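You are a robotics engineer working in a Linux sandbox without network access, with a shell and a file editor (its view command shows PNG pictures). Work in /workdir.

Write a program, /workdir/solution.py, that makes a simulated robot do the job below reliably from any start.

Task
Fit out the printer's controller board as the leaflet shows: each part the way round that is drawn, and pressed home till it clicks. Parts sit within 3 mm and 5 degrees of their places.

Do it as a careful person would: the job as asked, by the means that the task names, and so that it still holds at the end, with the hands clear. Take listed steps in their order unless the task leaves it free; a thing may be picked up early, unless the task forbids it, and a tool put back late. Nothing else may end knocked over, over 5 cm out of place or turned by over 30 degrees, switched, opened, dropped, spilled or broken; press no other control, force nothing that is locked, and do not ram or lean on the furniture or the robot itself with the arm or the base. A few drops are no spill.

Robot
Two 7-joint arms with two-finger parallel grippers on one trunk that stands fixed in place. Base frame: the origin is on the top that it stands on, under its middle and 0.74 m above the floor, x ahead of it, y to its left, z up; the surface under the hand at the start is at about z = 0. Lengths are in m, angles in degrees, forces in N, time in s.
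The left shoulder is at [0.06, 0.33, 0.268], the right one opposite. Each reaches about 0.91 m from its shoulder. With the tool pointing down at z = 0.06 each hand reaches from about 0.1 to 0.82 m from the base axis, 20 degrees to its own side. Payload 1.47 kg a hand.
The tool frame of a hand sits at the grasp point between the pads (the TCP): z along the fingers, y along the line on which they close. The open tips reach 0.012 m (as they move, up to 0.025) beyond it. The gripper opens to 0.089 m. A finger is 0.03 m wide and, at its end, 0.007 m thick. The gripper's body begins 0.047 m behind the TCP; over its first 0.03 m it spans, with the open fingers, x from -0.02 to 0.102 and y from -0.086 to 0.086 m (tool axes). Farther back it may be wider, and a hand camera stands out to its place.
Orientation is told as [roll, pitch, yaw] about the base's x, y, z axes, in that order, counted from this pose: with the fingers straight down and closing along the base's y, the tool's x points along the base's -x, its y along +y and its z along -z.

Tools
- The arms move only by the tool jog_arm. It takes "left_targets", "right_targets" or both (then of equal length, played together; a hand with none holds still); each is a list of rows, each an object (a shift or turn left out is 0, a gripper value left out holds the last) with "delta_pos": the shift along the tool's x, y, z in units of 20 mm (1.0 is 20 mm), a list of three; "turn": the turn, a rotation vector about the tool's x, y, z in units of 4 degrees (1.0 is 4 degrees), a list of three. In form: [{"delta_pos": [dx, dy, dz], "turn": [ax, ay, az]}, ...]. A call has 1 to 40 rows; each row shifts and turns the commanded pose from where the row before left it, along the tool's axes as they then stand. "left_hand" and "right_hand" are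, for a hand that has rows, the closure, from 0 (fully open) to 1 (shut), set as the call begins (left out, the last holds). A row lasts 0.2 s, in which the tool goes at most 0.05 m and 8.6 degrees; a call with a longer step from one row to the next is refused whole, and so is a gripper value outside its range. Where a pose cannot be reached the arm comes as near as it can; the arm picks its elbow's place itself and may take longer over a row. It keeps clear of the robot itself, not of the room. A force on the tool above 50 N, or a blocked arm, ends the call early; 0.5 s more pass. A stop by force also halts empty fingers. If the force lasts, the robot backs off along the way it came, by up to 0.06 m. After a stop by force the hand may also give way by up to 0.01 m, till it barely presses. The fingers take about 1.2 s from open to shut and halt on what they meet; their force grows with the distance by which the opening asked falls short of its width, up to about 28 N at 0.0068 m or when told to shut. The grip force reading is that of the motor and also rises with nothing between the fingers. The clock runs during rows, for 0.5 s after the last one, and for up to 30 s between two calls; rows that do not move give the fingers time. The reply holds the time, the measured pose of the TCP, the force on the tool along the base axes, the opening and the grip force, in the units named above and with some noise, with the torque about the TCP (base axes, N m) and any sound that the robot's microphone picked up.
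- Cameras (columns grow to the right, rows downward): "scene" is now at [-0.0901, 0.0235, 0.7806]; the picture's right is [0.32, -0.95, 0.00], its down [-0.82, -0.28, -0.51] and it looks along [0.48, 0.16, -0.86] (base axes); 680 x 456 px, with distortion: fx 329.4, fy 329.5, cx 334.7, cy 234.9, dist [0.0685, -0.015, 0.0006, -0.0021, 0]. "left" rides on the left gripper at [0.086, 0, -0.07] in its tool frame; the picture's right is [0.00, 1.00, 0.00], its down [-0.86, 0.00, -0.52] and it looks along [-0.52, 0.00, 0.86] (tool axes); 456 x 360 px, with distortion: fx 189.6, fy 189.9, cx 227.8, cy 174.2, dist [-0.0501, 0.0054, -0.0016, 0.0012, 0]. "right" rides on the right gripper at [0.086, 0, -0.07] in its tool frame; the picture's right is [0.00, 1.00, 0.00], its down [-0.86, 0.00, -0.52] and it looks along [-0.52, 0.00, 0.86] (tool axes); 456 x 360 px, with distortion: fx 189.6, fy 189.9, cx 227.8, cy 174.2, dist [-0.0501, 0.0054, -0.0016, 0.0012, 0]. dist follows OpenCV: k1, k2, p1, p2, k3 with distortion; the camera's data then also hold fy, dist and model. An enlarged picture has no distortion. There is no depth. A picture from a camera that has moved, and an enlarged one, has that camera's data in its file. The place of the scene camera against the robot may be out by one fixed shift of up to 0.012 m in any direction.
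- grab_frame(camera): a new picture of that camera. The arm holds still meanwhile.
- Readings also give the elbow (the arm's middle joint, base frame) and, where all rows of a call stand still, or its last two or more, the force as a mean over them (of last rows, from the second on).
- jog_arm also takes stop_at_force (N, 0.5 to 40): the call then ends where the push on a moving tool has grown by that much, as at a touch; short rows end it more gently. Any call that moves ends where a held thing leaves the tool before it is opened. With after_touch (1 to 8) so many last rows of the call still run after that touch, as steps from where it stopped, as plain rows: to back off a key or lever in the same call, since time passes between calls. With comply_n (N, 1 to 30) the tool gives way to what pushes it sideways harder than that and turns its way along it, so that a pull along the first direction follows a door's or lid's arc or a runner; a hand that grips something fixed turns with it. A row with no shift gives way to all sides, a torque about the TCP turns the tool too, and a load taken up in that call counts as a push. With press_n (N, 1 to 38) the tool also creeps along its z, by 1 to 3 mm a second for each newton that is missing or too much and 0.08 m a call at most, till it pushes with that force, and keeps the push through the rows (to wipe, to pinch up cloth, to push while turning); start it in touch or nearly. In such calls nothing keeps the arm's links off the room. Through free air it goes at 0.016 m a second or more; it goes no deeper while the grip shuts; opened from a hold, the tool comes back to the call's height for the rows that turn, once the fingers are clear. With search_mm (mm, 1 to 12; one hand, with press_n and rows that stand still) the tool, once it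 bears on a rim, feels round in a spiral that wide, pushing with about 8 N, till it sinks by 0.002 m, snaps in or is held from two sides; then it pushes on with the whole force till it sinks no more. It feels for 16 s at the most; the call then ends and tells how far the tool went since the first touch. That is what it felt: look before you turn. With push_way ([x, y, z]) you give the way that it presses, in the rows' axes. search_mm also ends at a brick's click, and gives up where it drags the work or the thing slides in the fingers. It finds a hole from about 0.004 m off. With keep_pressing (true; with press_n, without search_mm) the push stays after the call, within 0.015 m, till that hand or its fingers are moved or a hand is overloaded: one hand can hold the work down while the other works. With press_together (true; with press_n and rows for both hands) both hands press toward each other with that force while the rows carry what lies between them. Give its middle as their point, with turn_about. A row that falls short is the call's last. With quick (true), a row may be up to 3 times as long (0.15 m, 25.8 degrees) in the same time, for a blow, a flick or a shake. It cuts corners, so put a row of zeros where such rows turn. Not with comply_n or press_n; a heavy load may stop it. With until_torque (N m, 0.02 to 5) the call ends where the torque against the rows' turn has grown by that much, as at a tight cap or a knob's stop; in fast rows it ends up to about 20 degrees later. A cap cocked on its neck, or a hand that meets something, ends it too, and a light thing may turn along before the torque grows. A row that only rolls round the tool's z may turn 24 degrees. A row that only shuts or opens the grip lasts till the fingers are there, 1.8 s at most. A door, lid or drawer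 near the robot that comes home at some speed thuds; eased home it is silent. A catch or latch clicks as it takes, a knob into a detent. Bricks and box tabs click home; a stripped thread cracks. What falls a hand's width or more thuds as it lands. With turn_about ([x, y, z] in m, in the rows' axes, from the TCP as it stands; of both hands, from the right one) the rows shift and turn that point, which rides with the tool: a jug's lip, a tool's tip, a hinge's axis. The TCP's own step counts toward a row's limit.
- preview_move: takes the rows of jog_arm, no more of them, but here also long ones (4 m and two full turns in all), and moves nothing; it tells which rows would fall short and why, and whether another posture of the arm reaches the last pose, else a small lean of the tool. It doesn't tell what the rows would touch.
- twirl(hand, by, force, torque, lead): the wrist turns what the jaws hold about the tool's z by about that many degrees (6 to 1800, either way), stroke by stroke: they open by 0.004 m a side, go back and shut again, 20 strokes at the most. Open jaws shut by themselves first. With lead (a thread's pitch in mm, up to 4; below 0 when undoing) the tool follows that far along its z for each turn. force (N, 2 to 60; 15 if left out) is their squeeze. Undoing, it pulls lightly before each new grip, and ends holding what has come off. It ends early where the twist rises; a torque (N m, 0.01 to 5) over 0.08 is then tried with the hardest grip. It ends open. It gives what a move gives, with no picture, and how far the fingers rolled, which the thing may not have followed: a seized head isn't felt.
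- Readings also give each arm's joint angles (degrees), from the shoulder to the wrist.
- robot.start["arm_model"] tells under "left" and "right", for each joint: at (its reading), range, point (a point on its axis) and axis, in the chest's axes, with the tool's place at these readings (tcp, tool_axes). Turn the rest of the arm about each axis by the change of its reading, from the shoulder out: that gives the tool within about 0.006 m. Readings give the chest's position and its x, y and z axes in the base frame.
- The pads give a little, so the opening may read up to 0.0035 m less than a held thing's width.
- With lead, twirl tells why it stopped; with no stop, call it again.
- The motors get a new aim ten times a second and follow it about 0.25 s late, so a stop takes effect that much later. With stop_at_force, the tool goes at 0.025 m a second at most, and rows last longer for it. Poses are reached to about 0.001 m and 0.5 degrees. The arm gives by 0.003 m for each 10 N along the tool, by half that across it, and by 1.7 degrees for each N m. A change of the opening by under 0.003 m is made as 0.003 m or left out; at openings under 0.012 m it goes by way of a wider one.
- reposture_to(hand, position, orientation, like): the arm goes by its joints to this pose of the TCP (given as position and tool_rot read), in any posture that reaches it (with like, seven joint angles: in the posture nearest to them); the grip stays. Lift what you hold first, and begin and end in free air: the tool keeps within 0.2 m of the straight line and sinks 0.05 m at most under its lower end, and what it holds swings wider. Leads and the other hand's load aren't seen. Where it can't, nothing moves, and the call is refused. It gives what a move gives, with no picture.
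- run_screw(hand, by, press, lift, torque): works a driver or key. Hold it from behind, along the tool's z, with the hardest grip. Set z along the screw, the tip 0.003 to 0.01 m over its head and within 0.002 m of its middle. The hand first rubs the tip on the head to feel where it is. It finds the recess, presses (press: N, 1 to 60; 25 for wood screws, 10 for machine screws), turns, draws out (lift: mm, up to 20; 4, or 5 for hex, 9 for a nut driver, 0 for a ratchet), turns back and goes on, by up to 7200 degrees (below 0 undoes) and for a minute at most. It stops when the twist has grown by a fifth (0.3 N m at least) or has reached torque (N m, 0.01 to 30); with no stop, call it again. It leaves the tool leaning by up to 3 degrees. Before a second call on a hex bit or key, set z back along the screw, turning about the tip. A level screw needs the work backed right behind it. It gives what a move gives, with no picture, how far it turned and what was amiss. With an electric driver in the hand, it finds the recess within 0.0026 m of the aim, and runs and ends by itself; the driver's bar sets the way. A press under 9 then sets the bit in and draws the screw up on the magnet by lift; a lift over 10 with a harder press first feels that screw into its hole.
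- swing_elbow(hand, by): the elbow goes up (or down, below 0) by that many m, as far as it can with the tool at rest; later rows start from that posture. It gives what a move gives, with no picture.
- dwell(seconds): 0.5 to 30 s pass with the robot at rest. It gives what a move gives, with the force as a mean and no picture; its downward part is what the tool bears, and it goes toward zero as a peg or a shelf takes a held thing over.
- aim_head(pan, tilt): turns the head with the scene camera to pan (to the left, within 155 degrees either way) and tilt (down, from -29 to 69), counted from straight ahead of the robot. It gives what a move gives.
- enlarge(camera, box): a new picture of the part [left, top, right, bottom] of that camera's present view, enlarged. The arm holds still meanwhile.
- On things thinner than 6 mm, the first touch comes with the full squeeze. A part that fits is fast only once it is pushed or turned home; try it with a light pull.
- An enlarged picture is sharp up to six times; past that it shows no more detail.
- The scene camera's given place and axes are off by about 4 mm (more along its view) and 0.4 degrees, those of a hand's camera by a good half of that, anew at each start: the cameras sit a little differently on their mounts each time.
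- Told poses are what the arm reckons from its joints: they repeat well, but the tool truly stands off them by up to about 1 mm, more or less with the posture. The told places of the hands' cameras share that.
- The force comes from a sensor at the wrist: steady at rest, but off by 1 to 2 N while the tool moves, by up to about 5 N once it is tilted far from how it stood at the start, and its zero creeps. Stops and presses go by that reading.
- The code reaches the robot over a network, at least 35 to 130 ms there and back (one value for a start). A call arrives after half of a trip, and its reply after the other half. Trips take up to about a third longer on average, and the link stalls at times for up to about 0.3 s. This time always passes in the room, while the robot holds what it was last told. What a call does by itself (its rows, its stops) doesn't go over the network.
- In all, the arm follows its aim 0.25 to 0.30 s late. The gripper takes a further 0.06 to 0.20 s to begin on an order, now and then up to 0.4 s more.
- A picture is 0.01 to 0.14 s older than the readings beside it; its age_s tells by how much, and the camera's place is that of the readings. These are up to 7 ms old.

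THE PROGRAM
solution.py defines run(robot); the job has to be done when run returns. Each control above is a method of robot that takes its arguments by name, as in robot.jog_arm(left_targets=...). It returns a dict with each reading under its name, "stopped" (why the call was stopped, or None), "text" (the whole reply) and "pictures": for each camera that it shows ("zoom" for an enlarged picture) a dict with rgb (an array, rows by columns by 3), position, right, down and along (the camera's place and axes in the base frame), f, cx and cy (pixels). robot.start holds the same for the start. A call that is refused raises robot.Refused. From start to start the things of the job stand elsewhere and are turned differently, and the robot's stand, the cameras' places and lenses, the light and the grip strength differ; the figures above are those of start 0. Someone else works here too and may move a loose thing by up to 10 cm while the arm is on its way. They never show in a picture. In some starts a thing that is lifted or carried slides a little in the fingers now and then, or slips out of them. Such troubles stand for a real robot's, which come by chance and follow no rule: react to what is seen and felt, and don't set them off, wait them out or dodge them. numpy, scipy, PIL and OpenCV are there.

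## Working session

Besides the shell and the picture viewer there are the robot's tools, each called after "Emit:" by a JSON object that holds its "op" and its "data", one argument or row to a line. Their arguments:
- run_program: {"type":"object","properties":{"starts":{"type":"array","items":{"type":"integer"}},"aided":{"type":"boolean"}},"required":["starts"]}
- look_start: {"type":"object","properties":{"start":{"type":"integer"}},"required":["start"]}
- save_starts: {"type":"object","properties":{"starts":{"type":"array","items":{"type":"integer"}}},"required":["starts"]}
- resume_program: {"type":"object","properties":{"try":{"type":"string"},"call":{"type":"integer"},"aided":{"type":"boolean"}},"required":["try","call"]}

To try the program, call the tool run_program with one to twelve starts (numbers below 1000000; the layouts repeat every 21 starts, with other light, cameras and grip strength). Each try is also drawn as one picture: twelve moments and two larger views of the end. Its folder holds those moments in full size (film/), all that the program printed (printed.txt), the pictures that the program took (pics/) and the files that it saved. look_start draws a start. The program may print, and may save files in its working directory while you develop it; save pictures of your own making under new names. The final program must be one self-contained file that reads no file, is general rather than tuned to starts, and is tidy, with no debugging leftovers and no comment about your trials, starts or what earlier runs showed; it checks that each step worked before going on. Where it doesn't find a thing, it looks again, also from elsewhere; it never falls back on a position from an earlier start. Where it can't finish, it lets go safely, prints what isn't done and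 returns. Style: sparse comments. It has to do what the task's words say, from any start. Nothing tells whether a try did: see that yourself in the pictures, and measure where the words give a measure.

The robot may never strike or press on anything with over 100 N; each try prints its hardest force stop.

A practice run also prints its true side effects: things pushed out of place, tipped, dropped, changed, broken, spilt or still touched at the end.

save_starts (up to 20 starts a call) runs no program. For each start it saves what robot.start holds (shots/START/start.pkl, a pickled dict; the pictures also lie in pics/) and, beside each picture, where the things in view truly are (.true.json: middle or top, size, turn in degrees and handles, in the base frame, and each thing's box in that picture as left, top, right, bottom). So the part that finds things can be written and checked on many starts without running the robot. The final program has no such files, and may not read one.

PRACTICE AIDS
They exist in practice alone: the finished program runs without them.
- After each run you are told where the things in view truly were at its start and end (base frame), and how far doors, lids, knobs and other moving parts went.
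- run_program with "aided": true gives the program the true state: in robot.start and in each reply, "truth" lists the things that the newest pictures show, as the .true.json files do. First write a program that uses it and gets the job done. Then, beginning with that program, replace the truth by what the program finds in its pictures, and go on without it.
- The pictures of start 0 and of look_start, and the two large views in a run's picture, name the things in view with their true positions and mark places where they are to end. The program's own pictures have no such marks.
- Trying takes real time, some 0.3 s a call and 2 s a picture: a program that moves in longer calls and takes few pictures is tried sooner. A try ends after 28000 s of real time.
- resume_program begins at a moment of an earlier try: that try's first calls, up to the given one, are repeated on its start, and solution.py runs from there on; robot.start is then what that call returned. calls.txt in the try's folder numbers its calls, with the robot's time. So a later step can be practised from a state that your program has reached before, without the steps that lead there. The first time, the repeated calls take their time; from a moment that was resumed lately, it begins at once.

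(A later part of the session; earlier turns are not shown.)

```bash
cd /workdir && cat src/e_vision.py src/f_space.py
```

```text
# ---------------------------------------------------------------- vision

def ramp(v, lo, hi):
    return np.clip((v - lo) / (hi - lo), 0, 1)


def tints_of(rgb):
    """How much each pixel speaks for each colour, from -1 to 1."""
    rgb = rgb.astype(np.float32)
    top, low = (functools.reduce(pick, cv2.split(rgb)) for pick in (np.maximum, np.minimum))
    plain = rgb[(top - low < 0.2 * top) & (top > 60)]
    grey = np.median(plain, 0) if len(plain) > 0.15 * top.size else np.full(3, 130, np.float32)
    rgb = rgb * (grey.mean() / grey)
    hue, sat, top = cv2.split(cv2.cvtColor(rgb, cv2.COLOR_RGB2HSV))
    vivid, light = ramp(sat * top / (top + 25), 0.08, 0.28), top / grey.mean()
    glare = ramp(light, 1.05, 1.15) * ramp(top, 190, 240) * (1 - vivid)
    out = [2 * vivid * ramp(180 - np.abs(np.abs(hue - h) - 180), 1.5 * w, 0.7 * w) - 1 + 0.9 * glare for h, w in HUES.values()]
    out.append(2 * ramp(light, 0.75, 0.45) * ramp(sat * top, 45, 22) - 1)
    bright = min(1.25, 250 / grey.mean())
    out.append((1 - vivid) * (ramp(light, 1.02, max(bright, 1.1)) + 0.9) - 0.9 - 0.8 * ramp(light, 0.6, 0.35))
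    out.append(0.6 * ramp(np.abs(np.log(light + 1e-3)), 0.12, 0.4) * (1 - vivid) - 0.8 * vivid)
    out.append(1.3 * ramp(sat, 0.04, 0.14) * ramp(np.abs(hue - 125), 60, 40) - 0.3 + 0.3 * glare)
    return np.array(out, np.float32)


class Picture:
    """A pinhole picture, with the things that may block the view in it."""

    def __init__(self, rgb, f, centre, T, blockers, balls):
        self.rgb, self.f, self.centre, self.T = rgb, f, np.array(centre, float), T
        self.blockers, self.balls = blockers, balls
        self.eye, self.size, self.cues = T[:3, 3], np.array(rgb.shape[1::-1]), None

    def of(self, *things):
        """The picture as a view of these things, which then do not count as blocking it."""
        others = {key: blocker for key, blocker in self.blockers.items() if key not in things}
        return Picture(self.rgb, self.f, self.centre, self.T, others, self.balls)

    def project(self, pts):
        c = (pts - self.eye) @ self.T[:3, :3]
        return c[..., :2] / np.maximum(c[..., 2:], 1e-3) * self.f + self.centre

    def ground(self, uv, z=0.0):
        ray = np.concatenate([(uv - self.centre) / self.f, np.ones_like(uv[..., :1])], -1) @ self.T[:3, :3].T
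        return self.eye + ray * (z - self.eye[2]) / np.minimum(ray[..., 2:], -1e-3)

    def pixel(self, point):
        """The size of a pixel at that point."""
        return max((point - self.eye) @ self.T[:3, 2], 0.02) / self.f

    def framed(self, pts, border=1):
        uv = self.project(pts)
        return ((uv > border) & (uv < self.size - 1 - border)).all(-1)

    def shows(self, pts, border=1):
        keep = self.framed(pts, border)
        if len(self.balls):
            to, way = self.balls[:, :3] - self.eye, unit(pts - self.eye)
            along = np.clip(way @ to.T, 0, norm(pts - self.eye)[:, None])
            keep &= ((to ** 2).sum(1) - 2 * along * (way @ to.T) + along ** 2 > self.balls[:, 3] ** 2).all(1)
        for shape, T in self.blockers.values():
            local = apply(inv(T), np.vstack([pts[keep], self.eye]))
            keep[keep] = ~shape.hides(local[:-1], local[-1])
        return keep

    def window(self, point, reach, pixel):
        """The surroundings of a point, at no finer a scale than the given pixel size."""
        half = 1.25 * reach / self.pixel(point) + 4
        lo = np.clip(self.project(point) - half, 0, self.size - 8).astype(int)
        hi = np.clip(self.project(point) + half, lo + 8, self.size).astype(int)
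        k = min(1.0, self.pixel(point) / pixel)
        k = max(k, 6 / (hi - lo).min())
        rgb = cv2.resize(self.rgb[lo[1]:hi[1], lo[0]:hi[0]], None, fx=k, fy=k, interpolation=cv2.INTER_AREA)
        ray = unit(point - self.eye)

        def off_line(p):
            return norm(p - self.eye - ray * np.clip((p - self.eye) @ ray, 0, norm(point - self.eye))[..., None])

        near = {key: (shape, T) for key, (shape, T) in self.blockers.items()
                if off_line(apply(T, shape.middle)) < shape.radius + reach}
        balls = self.balls[off_line(self.balls[:, :3]) < self.balls[:, 3] + reach]
        return Picture(rgb, self.f * k, (self.centre - lo + 0.5) * k - 0.5, self.T, near, balls)

    def evidence(self):
        """The colour maps, then maps of the edges that run in each of eight directions."""
        if self.cues is None:
            soft = cv2.GaussianBlur(self.rgb.astype(np.float32), (0, 0), 0.6)
            gx, gy = cv2.Sobel(soft, -1, 1, 0) / 8, cv2.Sobel(soft, -1, 0, 1) / 8
            level = 0.035 * cv2.blur(soft.max(2), (5, 5)) + 2.5
            edges = []
            for a in np.arange(8) * np.pi / 8:
                across, along = norm(gx * np.cos(a) + gy * np.sin(a)), norm(gy * np.cos(a) - gx * np.sin(a))
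                g = np.maximum(across - along, 0) / level
                edges.append(g * g / (1 + g * g))
            edges = [e - 0.7 * cv2.blur(e, (9, 9)) - 0.08 for e in edges]
            self.cues = np.pad(np.concatenate([tints_of(self.rgb), np.array(edges, np.float32)]), ((0, 0), (1, 1), (1, 1)))
        return self.cues

    def blank(self, level):
        """Wipes the evidence wherever the view of the plane at that height is blocked."""
        cells = np.maximum(self.size // 3, 1)
        uv = (grid(np.arange(cells[1]), np.arange(cells[0]))[:, ::-1] + 0.5) * self.size / cells - 0.5
        clear = np.float32(self.shows(self.ground(uv, level), -1)).reshape(cells[::-1])
        self.evidence()[:, 1:-1, 1:-1] *= cv2.resize(clear, self.rgb.shape[1::-1])

    def outline(self, shape, T):
        """The visible edge points of a shape, where they fall in the picture, and the normals there."""
        pts, way = shape.outline(apply(inv(T), self.eye))
        pts, way = apply(T, pts), way @ T[:3, :3].T
        uv = self.project(pts)
        run = (self.project(pts + way * 1e-4) - uv) / 1e-4 * self.pixel(apply(T, shape.middle))
        return pts, uv, unit(run)[:, ::-1] * (1, -1), np.minimum(norm(run), 1)


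def samples(pic, shape, T):
    """Points of the shape that face the camera, the map of evidence that each is read from, and their weights."""
    pts, _, normal, length = pic.outline(shape, T)
    spots, area, colour = shape.surface(apply(inv(T), pic.eye))
    way = np.round(np.arctan2(normal[:, 1], normal[:, 0]) / np.pi * 8).astype(int) % 8 + len(COLOURS)
    weight = np.r_[length * shape.step / shape.radius / 6, area / shape.radius ** 2 / 1.5]
    return np.vstack([pts, apply(T, spots)]), np.r_[way, colour], weight


def read(pic, pts, layer, shifts=np.zeros((1, 3))):
    R = pic.T[:3, :3].astype(np.float32)
    c = (np.float32(pts - pic.eye) @ R).T[:, None] + (np.float32(shifts) @ R).T[:, :, None]
    u, v = (np.clip(c[i] / np.maximum(c[2], 1e-3) * pic.f + (pic.centre[i] + 1.5), 0, pic.size[i] + 1).astype(np.int32)
            for i in (0, 1))
    cues = pic.evidence()
    return cues.take((np.int32(layer) * cues.shape[1] + v) * cues.shape[2] + u)


def rate(pic, shape, T):
    """How well the picture bears out the shape at T, and how much of it is in view."""
    pts, layer, weight = samples(pic, shape, T)
    clear = pic.shows(pts)
    return read(pic, pts[clear], layer[clear])[0] @ weight[clear], weight[clear].sum() / (weight.sum() + 1e-9)


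def slide(pic, shape, T, shifts):
    """The best rating of the shape among the shifts, and the pose; a few points sift out the hopeless ones first."""
    pts, layer, weight = samples(pic, shape, T)
    for count, keep in ((40, len(shifts) // 5), (160, 30)):
        if len(shifts) > 150:
            few = np.searchsorted(np.cumsum(weight), spaced(0, weight.sum(), weight.sum() / count))
            shifts = shifts[np.argpartition(-read(pic, pts[few], layer[few], shifts).sum(1), keep)[:keep]]
    marks = read(pic, pts, layer, shifts) @ weight
    return marks.max(), shifted(T, shifts[marks.argmax()])


def fit(views, T, spread, slack, prior=None):
    """Pulls a shape's edges onto those in the pictures, from up to slack away; views are (picture, shape).

    spread is a 6 x n basis of the likely errors of the prior pose: shifts and turns about the shape's middle.
    Returns the pose and the share of the visible edges that were found.
    """
    prior = T if prior is None else prior
    pivot, found = views[0][1].middle, 0.0
    for shrink in (1, 1, 0.7, 0.5, 0.35, 0.25, 0.25):
        mid = apply(T, pivot)
        rows, misses, weights, hits = [], [], [], []
        for pic, shape in views:
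            pts, uv, normal, length = pic.outline(shape, T)
            keep = pic.shows(pts) & (length > 0.3)
            if keep.sum() < 8:
                continue
            pts, uv, normal = pts[keep], uv[keep], normal[keep]
            depth = (pts - pic.eye) @ pic.T[:3, 2]
            width = max(slack * shrink / pic.pixel(mid), 1.0)
            miss, trust = nearest_edges(pic, uv, normal, width)
            pull = np.c_[normal, -((uv - pic.centre) * normal).sum(1) / pic.f] @ pic.T[:3, :3].T
            rows.append(np.c_[pull, np.cross(pts - mid, pull)] @ spread)
            misses.append(miss * depth / pic.f)
            noise = np.hypot(0.25 * MM, 0.8 * pic.pixel(mid))
            weights.append(trust / (1 + (miss / width * 1.5) ** 2) ** 2 / noise ** 2)
            hits.append((trust > 0.3) & (np.abs(miss) < max(1.0, 0.3 * MM / pic.pixel(mid))))
        if not rows:
            break
        J, miss, w = np.vstack(rows), np.concatenate(misses), np.concatenate(weights)
        off = np.r_[mid - apply(prior, pivot), Rotation.from_matrix(T[:3, :3] @ prior[:3, :3].T).as_rotvec()]
        step = spread @ np.linalg.solve((J.T * w) @ J + np.eye(J.shape[1]), (J.T * w) @ miss - np.linalg.pinv(spread) @ off)
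        R = Rotation.from_rotvec(step[3:]).as_matrix()
        T = pose(R, mid + step[:3] - R @ mid) @ T
        found = np.concatenate(hits).mean()
    return T, found


def nearest_edges(pic, uv, normal, width):
    """For each point, how far along its normal the likeliest edge lies (pixels), and how clear that is."""
    t = np.arange(-np.ceil(2 * width) - 2, np.ceil(2 * width) + 2.1, 0.5)
    strip = 0
    for aside in (-1, 0, 1):
        at = np.float32((uv + aside * normal[:, ::-1] * (1, -1))[:, None] + t[:, None] * normal[:, None])
        strip = strip + cv2.remap(pic.rgb, at, None, cv2.INTER_LINEAR, borderMode=cv2.BORDER_REPLICATE) / np.float32(3)
    g = norm(strip[:, 3:] - strip[:, :-3]) / (0.06 * (strip[:, 3:] + strip[:, :-3]).max(2) + 6)
    t = (t[3:] + t[:-3])[1:-1] / 2
    before, peak, after = g[:, :-2], g[:, 1:-1], g[:, 2:]
    clear = peak ** 2 / (1 + peak ** 2) * (peak >= before) * (peak > after)
    pick = np.arange(len(uv)), np.argmax(clear * peak ** 0.3 * np.exp(-0.5 * (t / width) ** 2), 1)
    fine = 0.25 * (after - before)[pick] / np.maximum((2 * peak - before - after)[pick], 1e-6)
    return t[pick[1]] + np.clip(fine, -0.25, 0.25), clear[pick]


def doubt(shift, turn, R=np.eye(3)):
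    """A basis for fit: likely shifts (mm) along and turns (degrees) about the axes R."""
    S = np.kron(np.eye(2), R) * np.r_[np.multiply(shift, MM), np.radians(turn)]
    return S[:, norm(S.T) > 0]


def shortlist(pic, shape, guesses, shifts, keep):
    """The best few distinct poses among the guesses and their shifts."""
    mid = apply(guesses[0], shape.middle)
    view = pic.window(mid, shape.radius + norm(shifts).max(), 0.75 * shape.step)
    view.blank(mid[2])
    best = []
    for _, T in sorted((slide(view, shape, T, shifts) for T in guesses), key=lambda t: -t[0]):
        if len(best) < keep and all(angle(T, S) > 15 or gap(T, S) > shape.radius / 2 for S in best):
            best.append(T)
    return best


def refine(pic, shape, T, spread):
    """The pose fitted to the picture: (rating, pose, share seen)."""
    view = pic.window(apply(T, shape.middle), shape.radius + 3 * shape.step, 0.3 * shape.step)
    T = fit([(view, shape)], T, spread, shape.step)[0]
    mark, seen = rate(view, shape, T)
    return mark, T, seen


def spun(T, shape, yaws):
    """The pose turned about the upright through the shape's middle."""
    mid = apply(T, shape.middle)
    return pose(rot(2, np.array(yaws, float)), mid) @ shifted(T, -mid)


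def stitch(pics):
    """One picture from tiles that were taken from one place."""
    f = min(p.f for p in pics)
    lo = np.min([-p.centre * f / p.f for p in pics], 0)
    hi = np.max([(p.size - 1 - p.centre) * f / p.f for p in pics], 0)
    rgb = np.zeros((*(hi - lo).astype(int)[::-1], 3), np.uint8)
    rgb[:] = np.median(pics[len(pics) // 2].rgb, (0, 1))
    for p in pics:
        k = f / p.f
        cv2.warpAffine(p.rgb, np.c_[k * np.eye(2), -k * p.centre - lo], rgb.shape[1::-1], rgb, borderMode=cv2.BORDER_TRANSPARENT)
    return Picture(rgb, f, -lo, pics[0].T, pics[0].blockers, pics[0].balls)


def disc_of_shifts(radius, step):
    n = max(0, np.ceil(radius / step))
    shifts = grid(*[np.arange(-n, n + 1) * step] * 2, [0])
    return shifts[norm(shifts) < max(radius, 0) + 0.7 * step]


def turned(kind, at, rests, step):
    """All the ways in which a thing may lie at a place, told apart to about that step."""
    turn = 360 / kind.turns if all(rest[2, 2] > 0.9 for rest in rests) else 360
    yaws = np.linspace(0, turn, int(turn / np.degrees(1.8 * step / kind.shape.radius)) + 1, endpoint=False)
    return np.concatenate([flat(at[0], at[1], yaws, at[2]) @ rest for rest in rests])


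def locate(pic, kind, at, radius, rests, keep=4):
    """Searches the table around a place for a thing of this kind: (rating, pose, share seen)."""
    shape = kind.shape
    step = max(0.9 * shape.rough.step, 1.2 * pic.pixel(at))
    starts = shortlist(pic, shape.rough, turned(kind, at, rests, step), disc_of_shifts(radius, step), keep)
    if shape.rough is not shape:
        near = disc_of_shifts(1.2 * step, 0.9 * shape.step)
        starts = [shortlist(pic, shape, spun(T, shape, (-5, -2.5, 0, 2.5, 5)), near, 1)[0] for T in starts]
    spread = doubt((5, 5, 0.5 + pic.pixel(at) / MM), (0.5, 0.5, 10))
    return max((refine(pic, shape, T, spread) for T in starts), key=lambda t: t[0])


def sweep(pic, kind, at, radius):
    """Searches a wide stretch of the table for one of the large things: (rating, pose, share seen)."""
    rough = kind.shape.rough
    shifts = grid(*[spaced(-0.17, 0.17, rough.step)] * 2, [0])
    tiles = [p for p in disc_of_shifts(radius - 0.15, 0.33) + at if pic.framed(p, -0.2 / pic.pixel(p))]
    found = [T for p in tiles for T in shortlist(pic, rough, turned(kind, p, kind.usual, rough.step), shifts, 2)]
    found.sort(key=lambda T: -refine(pic, rough, T, doubt((5, 5, 2), (0, 0, 10)))[0])
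    return max((locate(pic, kind, apply(T, rough.middle) * (1, 1, 0), 0.06, kind.usual, 2) for T in found[:3]),
               key=lambda t: t[0], default=(0, None, 0))


def hints(pic, kind, at, radius):
    """Places on the table, near the given one, where the picture has the colour of this part; the best first."""
    size = np.prod(np.sort(kind.shape.hi - kind.shape.lo)[1:]) ** 0.5
    cell = size / 12
    side = np.arange(-radius - size, radius + size, cell)
    cells = (grid(side, side, [0.036 if kind.colour == 'white' else 0.008]) + at).reshape(len(side), len(side), 3)
    small = pic.window(at, 2 * (radius + size), cell)
    plan = cv2.remap(small.rgb, np.float32(small.project(cells)), None, cv2.INTER_LINEAR, borderMode=cv2.BORDER_REPLICATE)
    tints = ramp(tints_of(plan), -0.1, 1) if kind.colour != 'white' else tints_of(plan) / 2 + 0.5
    if kind.colour == 'white':
        light = np.log(plan.max(2) + np.float32(10))
        speck = cv2.morphologyEx(light, cv2.MORPH_CLOSE, cv2.getStructuringElement(cv2.MORPH_ELLIPSE, (7, 7))) - light
        strength = cv2.GaussianBlur(speck, (0, 0), 1) - 2 * cv2.blur(speck, (25, 25))
    else:
        tint = tints[COLOURS.index(kind.colour)]
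        strength = cv2.GaussianBlur(tint, (0, 0), 3) - cv2.GaussianBlur(tint, (0, 0), 12)
    strength *= ramp(cv2.blur(1 - tints[:len(HUES) + 1].max(0), (37, 37)), 0.25, 0.6)
    top = (strength == cv2.dilate(strength, np.ones((9, 9)))) & (strength > 0.03)
    places = cells[top][np.argsort(-strength[top])]
    places = places[pic.shows(places) & (norm((places - at)[:, :2]) < radius + cell)]
    return places * (1, 1, 0) + at[2] * Z


# ---------------------------------------------------------------- clearance

# Balls (x, y, z, radius) that cover each link of the left arm, in the link's axes; the right arm is its mirror image.
LINKS = {1: [(0, 0, 0, 58), (0, -60, 0, 62), (0, -50, 65, 60), (0, -15, 135, 58)],
         2: [(0, 0, 195, 52), (25, 0, 250, 54), (52, 0, 293, 52)],
         3: [(0, 45, 0, 50), (0, 88, 0, 50), (-35, 90, 50, 50), (-70, 72, 100, 52), (-77, 20, 122, 54)],
         4: [(0, 0, -160, 46), (0, 25, -105, 50), (0, 52, -50, 44), (0, 50, 0, 46)],
         5: [(0, 0, 0, 46), (-40, 0, 0, 48), (-76, 0, 0, 48), (-76, 0, 50, 46)]}
BODY = [(0, 0, -150, 48), *[(2, y, z, 36) for y in (-22, 22) for z in (-118, -90)],
        *[(4, y, -66, 28) for y in (-28, 0, 28)], *[(-44, -5, z, 22) for z in (-90, -112)],
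        (94, 0, -81, 27), (66, 0, -102, 15), (45, 0, -122, 15)]
COLUMN = [(0, 0, z, r) for z, r in ((-255, 66), (-215, 60), (-170, 58), (-120, 58), (-65, 60))]
MAST = [(0, 0, 22, 60), *[(x, 0, 88, 40) for x in (44, 10, -25, -60, -95)], *[(10 - z / 6, 0, z, 45) for z in range(150, 800, 55)]]
PARK = np.array([20, -12, 0, 40, 0, 150, 0.0])


def hand_balls(width):
    """Balls that cover the hand: the small ones are its fingers."""
    tip, half = tip_reach(width) / MM, width / MM / 2
    side = [(x, half + 3.4, tip - z, 3.6) for x in np.linspace(-12.4, 12.4, 6) for z in (3.5, 8.5)]
    side += [(x, half + 3.4, tip - z, 3.8) for x in (-12.4, 12.4) for z in (14, 20, 26, 32)]
    side += [(x, half + y, tip - 1.2, 1.2) for x in (-14.3, 14.3) for y in (1.2, 5.6)]
    side += [(x, half + 7.5, tip - z, 7) for x in (-4, 4) for z in (15.5, 24, 32)]
    side += [(x, y, z, 12) for x in (-6, 6) for y, z in ((half + 11, tip - 44), (half + 27, tip - 53), (half + 41, tip - 64))]
    side = np.array(side)
    return np.vstack([BODY, side, side * (1, -1, 1, 1)]) * MM


def place(T, balls):
    at = apply(T, balls[:, :3])
    return np.concatenate([at, np.broadcast_to(balls[:, 3:], at.shape[:-1] + (1,))], -1)


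def arm_balls(hand, q):
    F, mirror = frames(hand, q), np.array([1, -SIGN[hand][0], 1, 1]) * MM
    return np.concatenate([place(F[i], balls * mirror) for i, balls in LINKS.items()], -2)


def column_balls(hand):
    return place(pose(p=SHOULDER[hand]), np.array(COLUMN) * MM)


def load_balls(shape):
    half = (shape.hi - shape.lo) / 2
    if shape.radius < 0.05:
        return np.array([[*shape.middle, shape.radius]])
    spots = grid(spaced(-half[0], half[0], 0.02), spaced(-half[1], half[1], 0.02), [0]) + shape.middle
    return np.c_[spots, np.full(len(spots), 0.016)]


def boxes_of(thing):
    """The boxes (pose, low corner, high corner) that an arm must stay out of."""
    shape, T = thing.shape, thing.T
    if thing.kind is LEAFLET:
        return [(T, (-0.22, 0, -0.3), (0.22, 0.305, 0.006)), (T @ inv(LEAFLET.usual[0]), (-0.26, 0.16, 0), (0.26, 0.6, 0.32))]
    if thing.kind.large:
        return [(T, lo, hi) for lo, hi in shape.bounds if (hi - lo).min() > MM]
    return [(T, shape.lo, shape.hi)]


def apart(a, b):
    """The least gap between two sets of balls."""
    d = norm(a[..., :, None, :3] - b[..., None, :, :3]) - a[..., :, None, 3] - b[..., None, :, 3]
    return d.min((-1, -2))


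class Space:
    """What one arm has to keep clear of: the table, the things, the robot, and all beyond the known work area."""

    def __init__(self, hand, things, balls, area):
        self.hand, self.column = hand, column_balls(hand)
        self.balls = np.vstack([np.array(MAST) * MM, balls])
        boxes = [b for thing in things for b in boxes_of(thing)] or [(np.eye(4), -Z, -Z)]
        self.boxes = inv(np.array([T @ pose(p=np.add(lo, hi) / 2) for T, lo, hi in boxes]))
        self.half = np.array([np.subtract(hi, lo) / 2 for _, lo, hi in boxes])
        self.sides = rot(2, np.arange(0, 360, 15.0))[:, :, 0]
        self.fence = (np.array(area) @ self.sides.T).max(0) + 0.24

    def room(self, balls, table=True):
        """How much room the balls have, up to about 0.1 m."""
        p, r = balls[..., :3], balls[..., 3]
        spots = p.reshape(-1, 3)
        mid, reach = (spots.min(0) + spots.max(0)) / 2, norm(np.ptp(spots, axis=0)) / 2 + r.max() + 0.1
        d = np.minimum((self.fence - p @ self.sides.T).min(-1), p[..., 2] if table else 1.0)
        near = norm(np.maximum(np.abs(self.boxes[:, :3, :3] @ mid + self.boxes[:, :3, 3]) - self.half, 0)) < reach
        if near.any():
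            local = (p @ self.boxes[near, :3, :3].reshape(-1, 3).T).reshape(*r.shape, -1, 3) + self.boxes[near, :3, 3]
            d = np.minimum(d, norm(np.maximum(np.abs(local) - self.half[near], 0)).min(-1))
        near = self.balls[norm(self.balls[:, :3] - mid) - self.balls[:, 3] < reach]
        return np.minimum((d - r).min(-1), apart(balls, near) if len(near) else 1.0)

    def hand_room(self, T, width, table=True):
        balls = hand_balls(width)
        balls[:, 3] += np.where(balls[:, 3] > 0.01, 4 * MM, 0)
        balls = place(T, balls)
        return np.minimum(self.room(balls, table), apart(balls, self.column) - 5 * MM)

    def arm_room(self, q, extra):
        """The room of the links, and of the hand (extra: its balls) against its own arm."""
        links, hand = arm_balls(self.hand, q), place(forward(self.hand, q), extra)
        own = np.minimum(apart(links[..., 12:, :], self.column), apart(links[..., 14:, :], links[..., :4, :]))
        return np.min([self.room(links) - 0.015, own - 0.01, apart(hand, links[..., :13, :]) - 0.01], 0)

    def stance(self, path, near, width):
        """The easiest clear postures along tool poses, leaning to those near a given one; None if there are none."""
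        qs = postures(self.hand, path[0], margin=9)
        if not len(qs):
            return None
        qs = qs[np.argsort(strain(self.hand, qs) + norm(qs - near) / 250)]
        body = hand_balls(width)[:len(BODY)]
        for some in np.array_split(qs, len(qs) // 24 + 1):
            for q in some[self.arm_room(some, body) > 0.004][::4]:
                along = follow(self.hand, q, path)
                if along is not None and self.arm_room(along, body).min() > 0:
                    return along
        return None

    def route(self, start, goal, balls, rng):
        """Postures to pass, in straight joint moves, on a clear way from one to the other; None if none is found."""
        def room(q):
            hand = place(forward(self.hand, q), balls)
            high = (hand[..., 2] - hand[..., 3]).min(-1) - 0.05
            return np.min([self.arm_room(q, balls) + 0.02, self.room(hand), apart(hand, self.column), high], 0)

        def free(a, b):
            f = np.linspace(0, 1, int(np.abs(b - a).max() / 3) + 2)[:, None]
            qs = a + f * (b - a)
            need = np.minimum(0.03, np.min([ends[i] + np.abs(qs - q).max(1) / 3000 for i, q in enumerate((start, goal))], 0))
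            return all((room(qs[i::4]) > need[i::4]).all() for i in range(min(4, len(qs))))

        ends = np.minimum(room(np.array([start, goal])), 0.03) - 0.004
        if free(start, goal):
            return [goal]
        mix = rng.random((300, 2)) ** (1, 1.5)
        vias = start + mix[:, :1] * (goal - start)
        vias[:, [1, 3, 5]] += mix[:, 1:] * (PARK - vias)[:, [1, 3, 5]]
        vias = np.clip(vias + rng.normal(0, 40, vias.shape) * rng.random((len(vias), 1)), LOW + 12, HIGH - 12)
        vias = vias[np.argsort(norm(vias - start) + norm(vias - goal))]
        vias = vias[room(vias) > 0.04]
        for via in vias[:50]:
            if free(start, via) and free(via, goal):
                return [via, goal]
        trees = [[start]], [[goal]]
        for i in range(500 if len(vias) else 0):
            aim = vias[rng.integers(len(vias))] + rng.normal(0, 25, 7)
            path = min(trees[i % 2], key=lambda path: norm(path[-1] - aim))
            via = np.clip(path[-1] + unit(aim - path[-1]) * rng.uniform(8, 50), LOW + 10, HIGH - 10)
            if free(path[-1], via):
                trees[i % 2].append(path + [via])
                rest = min(trees[1 - i % 2], key=lambda path: norm(path[-1] - via))
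                if free(via, rest[-1]):
                    stops, way = (path + [via] + rest[::-1])[::1 - 2 * (i % 2)], []
                    while len(stops) > 1:
                        stops = stops[next((j for j in range(len(stops) - 1, 1, -1) if free(stops[0], stops[j])), 1):]
                        way.append(stops[0])
                    return way
        return None


def strain(hand, q):
    """How awkward postures are: near the joints' stops, with a low or swung elbow, or close to a singular one."""
    F = frames(hand, q)
    ease = np.linalg.svd(jacobian(hand, F) / np.repeat([0.3, 1], 3)[:, None], compute_uv=False)[..., -1]
    stops = (((2 * q - LOW - HIGH) / (HIGH - LOW)) ** 8).sum(-1)
    return 2 * stops + 0.15 / (ease + 0.02) + 6 * (0.57 - F[3][..., 2, 3]) + (q[..., 2] / 100) ** 2
```

```bash
cd /workdir && cat src/g_rig.py src/h_find.py
```

```text
# ---------------------------------------------------------------- the robot

class Trouble(Exception):
    """A step did not go as planned."""


def camera_pose(data):
    return pose(Rotation.from_matrix(np.transpose([data['right'], data['down'], data['along']])).as_matrix(), data['position'])


class Arm:
    """One arm with its hand and camera. It is the base of the thing that it holds."""

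    def __init__(self, rig, hand):
        self.rig, self.hand, self.holds_at = rig, hand, 0.0
        self.mount = inv(self.T) @ camera_pose(rig.read['pictures'][hand])

    def reading(self, name):
        return np.array(self.rig.read[f'{self.hand}_{name}'], float)

    @property
    def T(self):
        return pose(Rotation.from_euler('xyz', self.reading('tool_rot'), degrees=True).as_matrix() @ DOWN, self.reading('position'))

    @property
    def q(self):
        return self.reading('joint angles')

    @property
    def width(self):
        return float(self.reading('width'))

    @property
    def force(self):
        return self.reading('contact_force')

    @property
    def other(self):
        return next(arm for arm in self.rig.arms if arm is not self)

    @property
    def load(self):
        return next((thing for thing in self.rig.things if thing.base is self), None)

    @property
    def hold(self):
        return Grip(self.load.own, self.holds_at, 0.0)

    def balls(self):
        """Balls that cover the hand and its load, in the tool's frame."""
        load = [place(self.load.own, load_balls(self.load.shape))] if self.load else []
        return np.vstack([hand_balls(self.width), *load])

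    def space(self, *ignored, other=PARK):
        """The room of this arm, without the given things, and with the other arm in the given posture."""
        mate = self.other.hand
        hand = place(forward(mate, other), hand_balls(self.other.width)[::2])
        things = [thing for thing in self.rig.things if thing not in ignored and thing.base not in self.rig.arms]
        return Space(self.hand, things, np.vstack([column_balls(mate), arm_balls(mate, other), hand]), self.rig.area())

    def jog(self, path=(), still=1, width=None, **options):
        """Shifts the aim by the steps from the tool through the poses; returns why it stopped early, if it did."""
        steps = [inv(a) @ b for a, b in zip([self.T, *path], path)]
        rows = [{'delta_pos': (T[:3, 3] / 0.02).tolist(),
                 'turn': (Rotation.from_matrix(T[:3, :3]).as_rotvec(degrees=True) / 4).tolist()} for T in steps]
        if width is not None:
            options[f'{self.hand}_hand'] = float(np.clip(1 - width / OPEN, 0, 1))
        return self.rig.call('jog_arm', **{f'{self.hand}_targets': rows + [{}] * still}, **options)['stopped']

    def move(self, T, step=0.025, **options):
        n = int(np.clip(np.ceil(max(gap(self.T, T) / step, angle(self.T, T) / 6)), 1, 37))
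        return self.jog(between(self.T, T, np.arange(1, n + 1) / n), **options)

    def go(self, T, tolerance=1.5, **options):
        """A straight move through free air, corrected till the tool is within tolerance (mm) of the pose."""
        for _ in range(3):
            stopped = self.move(T, **options)
            if stopped:
                raise Trouble(stopped)
            if gap(self.T, T) < tolerance * MM and angle(self.T, T) < 0.3 + 0.5 * tolerance:
                return
        if gap(self.T, T) > (tolerance + 2) * MM:
            raise Trouble('a pose is out of reach')

    def back_off(self, by, **options):
        self.go(backed(self.T, by), tolerance=6, still=0, **options)

    def grip(self, width):
        self.jog(width=width)

    def bear(self, force, zero):
        """Leans on what the tool touches so that it pushes back straight up with that force, allowing for the arm's give."""
        J, more = jacobian(self.hand, frames(self.hand, self.q)), force * Z - (self.force - zero)
        give = J @ J[:3].T @ more / 800 + np.r_[more * (0.15, 0.15, 0.3) * MM, 0, 0, 0]
        T = pose(Rotation.from_rotvec(-give[3:]).as_matrix() @ self.T[:3, :3], self.T[:3, 3] - give[:3])
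        return self.move(T, step=0.004, still=2)

    def reposture(self, q):
        """A straight move of the joints, in legs over which the tool stays near a straight line."""
        start = self.q
        for legs in range(1, 9):
            stops = np.linspace(start, q, legs + 1)
            paths = forward(self.hand, np.linspace(stops[:-1], stops[1:], 9))[..., :3, 3]
            if norm(paths - np.linspace(paths[0], paths[-1], 9)).max() < 0.12 and \
                    (np.minimum(paths[0], paths[-1]) - paths)[..., 2].max() < 0.03:
                break
        for stop in stops[1:]:
            T = forward(self.hand, stop)
            turn = Rotation.from_matrix(T[:3, :3] @ DOWN).as_euler('xyz', degrees=True)
            reply = self.rig.call('reposture_to', hand=self.hand, position=T[:3, 3].tolist(), orientation=turn.tolist(),
                                  like=stop.tolist())
            note('rep', self.hand[0], stop, 'off', np.abs(self.q - stop).max(), v=2)  #D
            if reply['stopped']:
                raise Trouble(reply['stopped'])
            if np.abs(self.q - stop).max() > 25:
                raise Trouble('the arm took another posture')

    def travel(self, q):
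        """Goes to a posture by a clear way; the other arm parks first if it is empty and in the way."""
        mate, way = self.other, self.route(q)
        if not mate.load and not mate.parked():
            there = np.vstack([arm_balls(self.hand, q), place(forward(self.hand, q), self.balls())])
            if not way or apart(there, np.vstack([arm_balls(mate.hand, mate.q), place(mate.T, mate.balls())])) < 0.13:
                mate.park()
                way = self.route(q)
        if not way:
            raise Trouble('no clear way')
        for via in way:
            self.reposture(via)

    def route(self, q):
        balls = self.balls()
        tips = [[x, 0, 0.012, self.width / 2 + 0.016] for x in (-0.006, 0.006)]
        return self.space(other=self.other.q).route(self.q, q, np.vstack([balls[balls[:, 3] > 0.01], tips]), self.rig.rng)

    def parked(self):
        return np.abs(self.q - PARK)[:6].max() < 15

    def park(self):
        if not self.parked():
            way = self.route(np.r_[PARK[:6], np.clip(self.q[6], -120, 120)])
            if not way:
                raise Trouble('no clear way to park')
            for via in way:
                self.reposture(via)

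    def look(self, point, reach):
        """An enlarged picture of all within reach of a point."""
        lens = self.rig.lenses[self.hand]
        size = np.array(lens['rgb'].shape[1::-1])
        c = apply(inv(self.T @ self.mount), point)
        uv = c[:2] / max(c[2], 0.02)
        half = size * np.clip(reach / max(c[2], 0.02) * lens['f'] / size[1], 1 / 12, 0.49)
        centre = np.clip(uv * (1 + lens['dist'][0] * min(uv @ uv, 2)) * lens['f'] + (lens['cx'], lens['cy']), half, size - half)
        return self.rig.zoom(self.hand, np.r_[centre - half, centre + half])

    def calibrate(self):
        """Finds where the camera sits on the hand, from the edges of the fingers."""
        views = []
        for width in (0.06, 0.02):
            self.jog(still=5, width=width)
            pic = self.look(apply(self.T, 0.01 * Z), width / 2 + 0.024).of(self)
            views.append((pic, fingers(round(self.width, 4))))
        pic, shape = views[1]
        shifts = grid(*[np.arange(-4, 4.1, 0.8) * MM] * 2, [0]) @ pic.T[:3, :3].T
        T = slide(pic.window(apply(self.T, shape.middle), 0.05, 0.5 * MM), shape, self.T, shifts)[1]
        for slack in (2.0, 0.8):
            T, found = fit(views, T, doubt((3, 3, 3), (0.25, 0.25, 0.25)), slack * MM, self.T)
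        self.mount = inv(T) @ self.T @ self.mount
        note('mount', self.hand, diff(self.T, T), found)  #D
        show('mount', [(p, s, T) for p, s in views])  #D


class Rig:
    """The robot, and what is known of the things around it."""

    def __init__(self, robot):
        self.robot, self.read, self.things = robot, dict(robot.start), []
        self.lenses, self.rng = dict(robot.start['pictures']), np.random.default_rng(0)
        self.arms = [Arm(self, hand) for hand in HANDS]
        self.origins = [*SHOULDER.values(), *(arm.T[:3, 3] for arm in self.arms)]
        self.bare, self.unseen = np.zeros((2, 0, 3))
        self.skews, self.clicks, self.unrest = [], 0, 0.0

    def call(self, tool, **args):
        try:
            reply = getattr(self.robot, tool)(**args)
        except self.robot.Refused as refusal:
            raise Trouble(f'{tool} was refused: {refusal}')
        self.read.update(reply)
        trace(self, tool, args, reply)  #D
        self.clicks += any(sound in str(reply.get('heard')) for sound in ('snap', 'click'))
        for arm in self.arms:
            if arm.load and arm.width < 0.4 * arm.holds_at:
                raise self.lose(arm.load, 'slipped out of the fingers')
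        return reply

    def lose(self, thing, how):
        """Forgets where a thing is, so that it is sought around there first; returns the trouble to raise."""
        self.unseen = thing.middle * (1, 1, 0) + disc_of_shifts(0.12, 0.04)
        self.things = [other for other in self.things if thing not in (other, other.base)]
        return Trouble(f'the {thing.kind.name} {how}')

    def all(self, kind):
        return [thing for thing in self.things if thing.kind is kind]

    @property
    def board(self):
        return self.all(BOARD)[0]

    @property
    def skew(self):
        """By how much the head's camera misplaces things on the table."""
        return np.mean(self.skews, 0) if self.skews else np.zeros(3)

    def area(self):
        return self.origins + [thing.middle for thing in self.things if thing.kind is not LEAFLET]

    def zoom(self, camera, box):
        data = self.call('enlarge', camera=camera, box=[int(v) for v in box])['pictures']['zoom']
        T = shifted(camera_pose(data), self.skew)
        blockers = {thing: (thing.shape, thing.T) for thing in self.things if thing.kind is not CARD}
        balls = [np.array(MAST[:4]) * MM * (1, 1, 1, 0.7)]
        for arm in self.arms:
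            blockers[arm] = fingers(round(arm.width, 4)), arm.T
            hand, links = hand_balls(arm.width), arm_balls(arm.hand, arm.q)
            if arm.hand == camera:
                T, hand, links = arm.T @ arm.mount, hand[len(BODY):], links[:12]
            balls += [column_balls(arm.hand), place(arm.T, hand[hand[:, 3] > 0.01]), links]
        return Picture(np.ascontiguousarray(data['rgb']), data['f'], (data['cx'], data['cy']), T, blockers, np.vstack(balls))

    def overview(self, camera):
        """The view of a camera, enlarged three times; of a hand's camera, only what lies beyond the gripper."""
        size = np.array(self.lenses[camera]['rgb'].shape[1::-1])
        tiles = grid(range(3), range(3 if camera == 'scene' else 2)) * size * 0.325
        return stitch([self.zoom(camera, np.r_[corner, corner + size * 0.35]) for corner in tiles])


# ---------------------------------------------------------------- finding things

def missing(rig, kind):
    return kind.count - len(rig.all(kind))


def taken(rig, point, margin):
    """Whether a place on the table lies on or beside a known thing or the robot's feet."""
    if min(norm((point - foot)[:2]) for foot in (*SHOULDER.values(), np.zeros(3))) < 0.058 + margin:
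        return True
    for thing in rig.things:
        for T, lo, hi in boxes_of(thing):
            local = apply(inv(T), point)
            if norm(local - np.clip(local, lo, hi)) < margin:
                return True
    return False


def spot(rig, pic, at, radius, vague=False):
    """Takes note of the missing things that the picture shows within radius of a place."""
    for kind in (LEAFLET, BOARD, BRIDGE, HOLDER):
        if missing(rig, kind) and (vague or kind is not LEAFLET):
            mark, T, _ = sweep(pic, kind, at, radius)
            note('sweep', kind.name, mark, T[:3, 3] * 1000 if T is not None else '')  #D
            if mark > 0.6:
                thing = Thing(kind, T, vague=vague)
                rig.things.append(thing)
                pic.blockers[thing] = kind.shape, T
                if kind is HOLDER and missing(rig, CARD):
                    rig.things.append(Thing(CARD, T @ CARD_SLOT, thing, vague=True))
    finds = []
    for kind in STEPS:
        if missing(rig, kind) and not kind.large:
            places = [p for p in hints(pic, kind, at, radius)[:150] if not taken(rig, p + 0.008 * Z, 0.002)]
            finds += [(*locate(pic, kind, p, 0.012, kind.usual if vague else kind.rests), kind)
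                      for p in places[:50 if kind is PILLAR else missing(rig, kind) + 7]]
    for mark, T, _, kind in sorted(finds, key=lambda find: -find[0]):
        thing = Thing(kind, T, vague=vague)
        if mark > 0.3: note('find', kind.name, mark, thing.middle * 1000, missing(rig, kind), taken(rig, thing.middle, 0.003), v=2)  #D
        if mark > 0.5 and missing(rig, kind) and not taken(rig, thing.middle, 0.003):
            thing.mark = mark  #D
            rig.things.append(thing)


def bare_places(rig, pic):
    """Places amid the parts where the picture shows nothing but the table."""
    spots = grid(np.arange(0.1, 0.62, 0.015), np.arange(-0.4, 0.4, 0.015), [0])
    patch = disc_of_shifts(0.025, 0.005)
    spots = spots[pic.shows(spots) & pic.framed(spots, 60)]
    u, v = np.moveaxis(pic.project(spots[:, None] + patch), -1, 0).astype(int)
    tones = np.log(pic.rgb[v.clip(0, pic.size[1] - 1), u.clip(0, pic.size[0] - 1)] + 5.0)
    tone, even = np.median(tones, 1), np.ptp(tones, axis=1).max(1) < 0.3
    amid = np.min([norm(spots - thing.middle) for thing in rig.things if thing.kind is not LEAFLET], 0)
    table = np.median(tone[even & (amid < 0.1)], 0)
    return spots[even & (amid < 0.2) & (np.ptp(tone - table, axis=1) < 0.12) & (np.abs(tone - table).max(1) < 0.45)]


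def work_places(rig):
    """Places on the table where a part might lie."""
    spots = grid(np.arange(0, 0.95, 0.04), np.arange(-0.9, 0.9, 0.04), [0])
    near = np.min([norm(spots - p * (1, 1, 0)) for p in rig.area()], 0) < 0.18
    return np.array([p for p in spots[near] if not taken(rig, p + 0.005 * Z, 0.015)])


def survey(rig, pan=10, tilt=56):
    """Looks the table over with the head's camera."""
    for arm in rig.arms:
        arm.park()
    rig.call('aim_head', pan=pan, tilt=tilt)
    pic = rig.overview('scene')
    keep('overview', pic)  #D
    spot(rig, pic, np.array([0.4, 0.05, 0]), 0.65, vague=True)
    if rig.all(BOARD):
        rig.bare, places = bare_places(rig, pic), work_places(rig)
        rig.unseen = places[~np.all([pic.shows(places + 0.015 * way, 10) for way in (X, Y, -X, -Y)], 0)]
    return pic


def vantage(rig, point, distance, yaws=np.arange(0, 360, 30)):
    """Brings a hand to where its camera faces the point from that distance; returns the arm, or None if neither can."""
    options = []
    for arm in rig.arms:
        space, outward = arm.space(), unit(np.cross(point - SHOULDER[arm.hand], Z))
        for lean, yaw in itertools.product((0, 25), yaws):
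            R = Rotation.from_rotvec(lean * outward, degrees=True).as_matrix() @ rot(2, yaw) @ DOWN
            T = pose(R, point - R @ apply(arm.mount, distance * Z))
            steep = -(T @ arm.mount)[2, 2]
            qs = space.stance([T], arm.q, OPEN) if steep > 0.6 and space.hand_room(T, OPEN) > 0.03 else None
            if qs is not None:
                options.append((effort(arm, qs[0]) - 3 * steep + rig.unrest * rig.rng.random(), arm, qs[0]))
    if not options:
        return None
    _, arm, q = min(options, key=lambda option: option[0])
    arm.travel(q)
    arm.grip(OPEN)
    return arm


def search(rig, kind):
    """Looks for a missing thing with the hands' cameras: first where the view was blocked or it was lost, then all over."""
    count = missing(rig, kind)
    for _ in range(14):
        if not len(rig.unseen):
            survey(rig, *rig.rng.uniform((-10, 48), (30, 64)))
            rig.unseen = work_places(rig)
        if missing(rig, kind) < count:
            return
        at = rig.unseen[(norm(rig.unseen[:, None] - rig.unseen) < 0.15).sum(1).argmax()]
        rig.unseen = rig.unseen[norm(rig.unseen - at) > 0.07]
        note('search', kind.name, at * 1000, len(rig.unseen))  #D
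        arm = vantage(rig, at, 0.33)
        if arm:
            pic = rig.overview(arm.hand)
            keep('search', pic)  #D
            spot(rig, pic, at, 0.3)
            rig.unseen = rig.unseen[~pic.shows(rig.unseen, 20) | (norm(rig.unseen - at) > 0.25)]
    if missing(rig, kind) == count:
        raise Trouble(f'no {kind.name} is to be seen')
```

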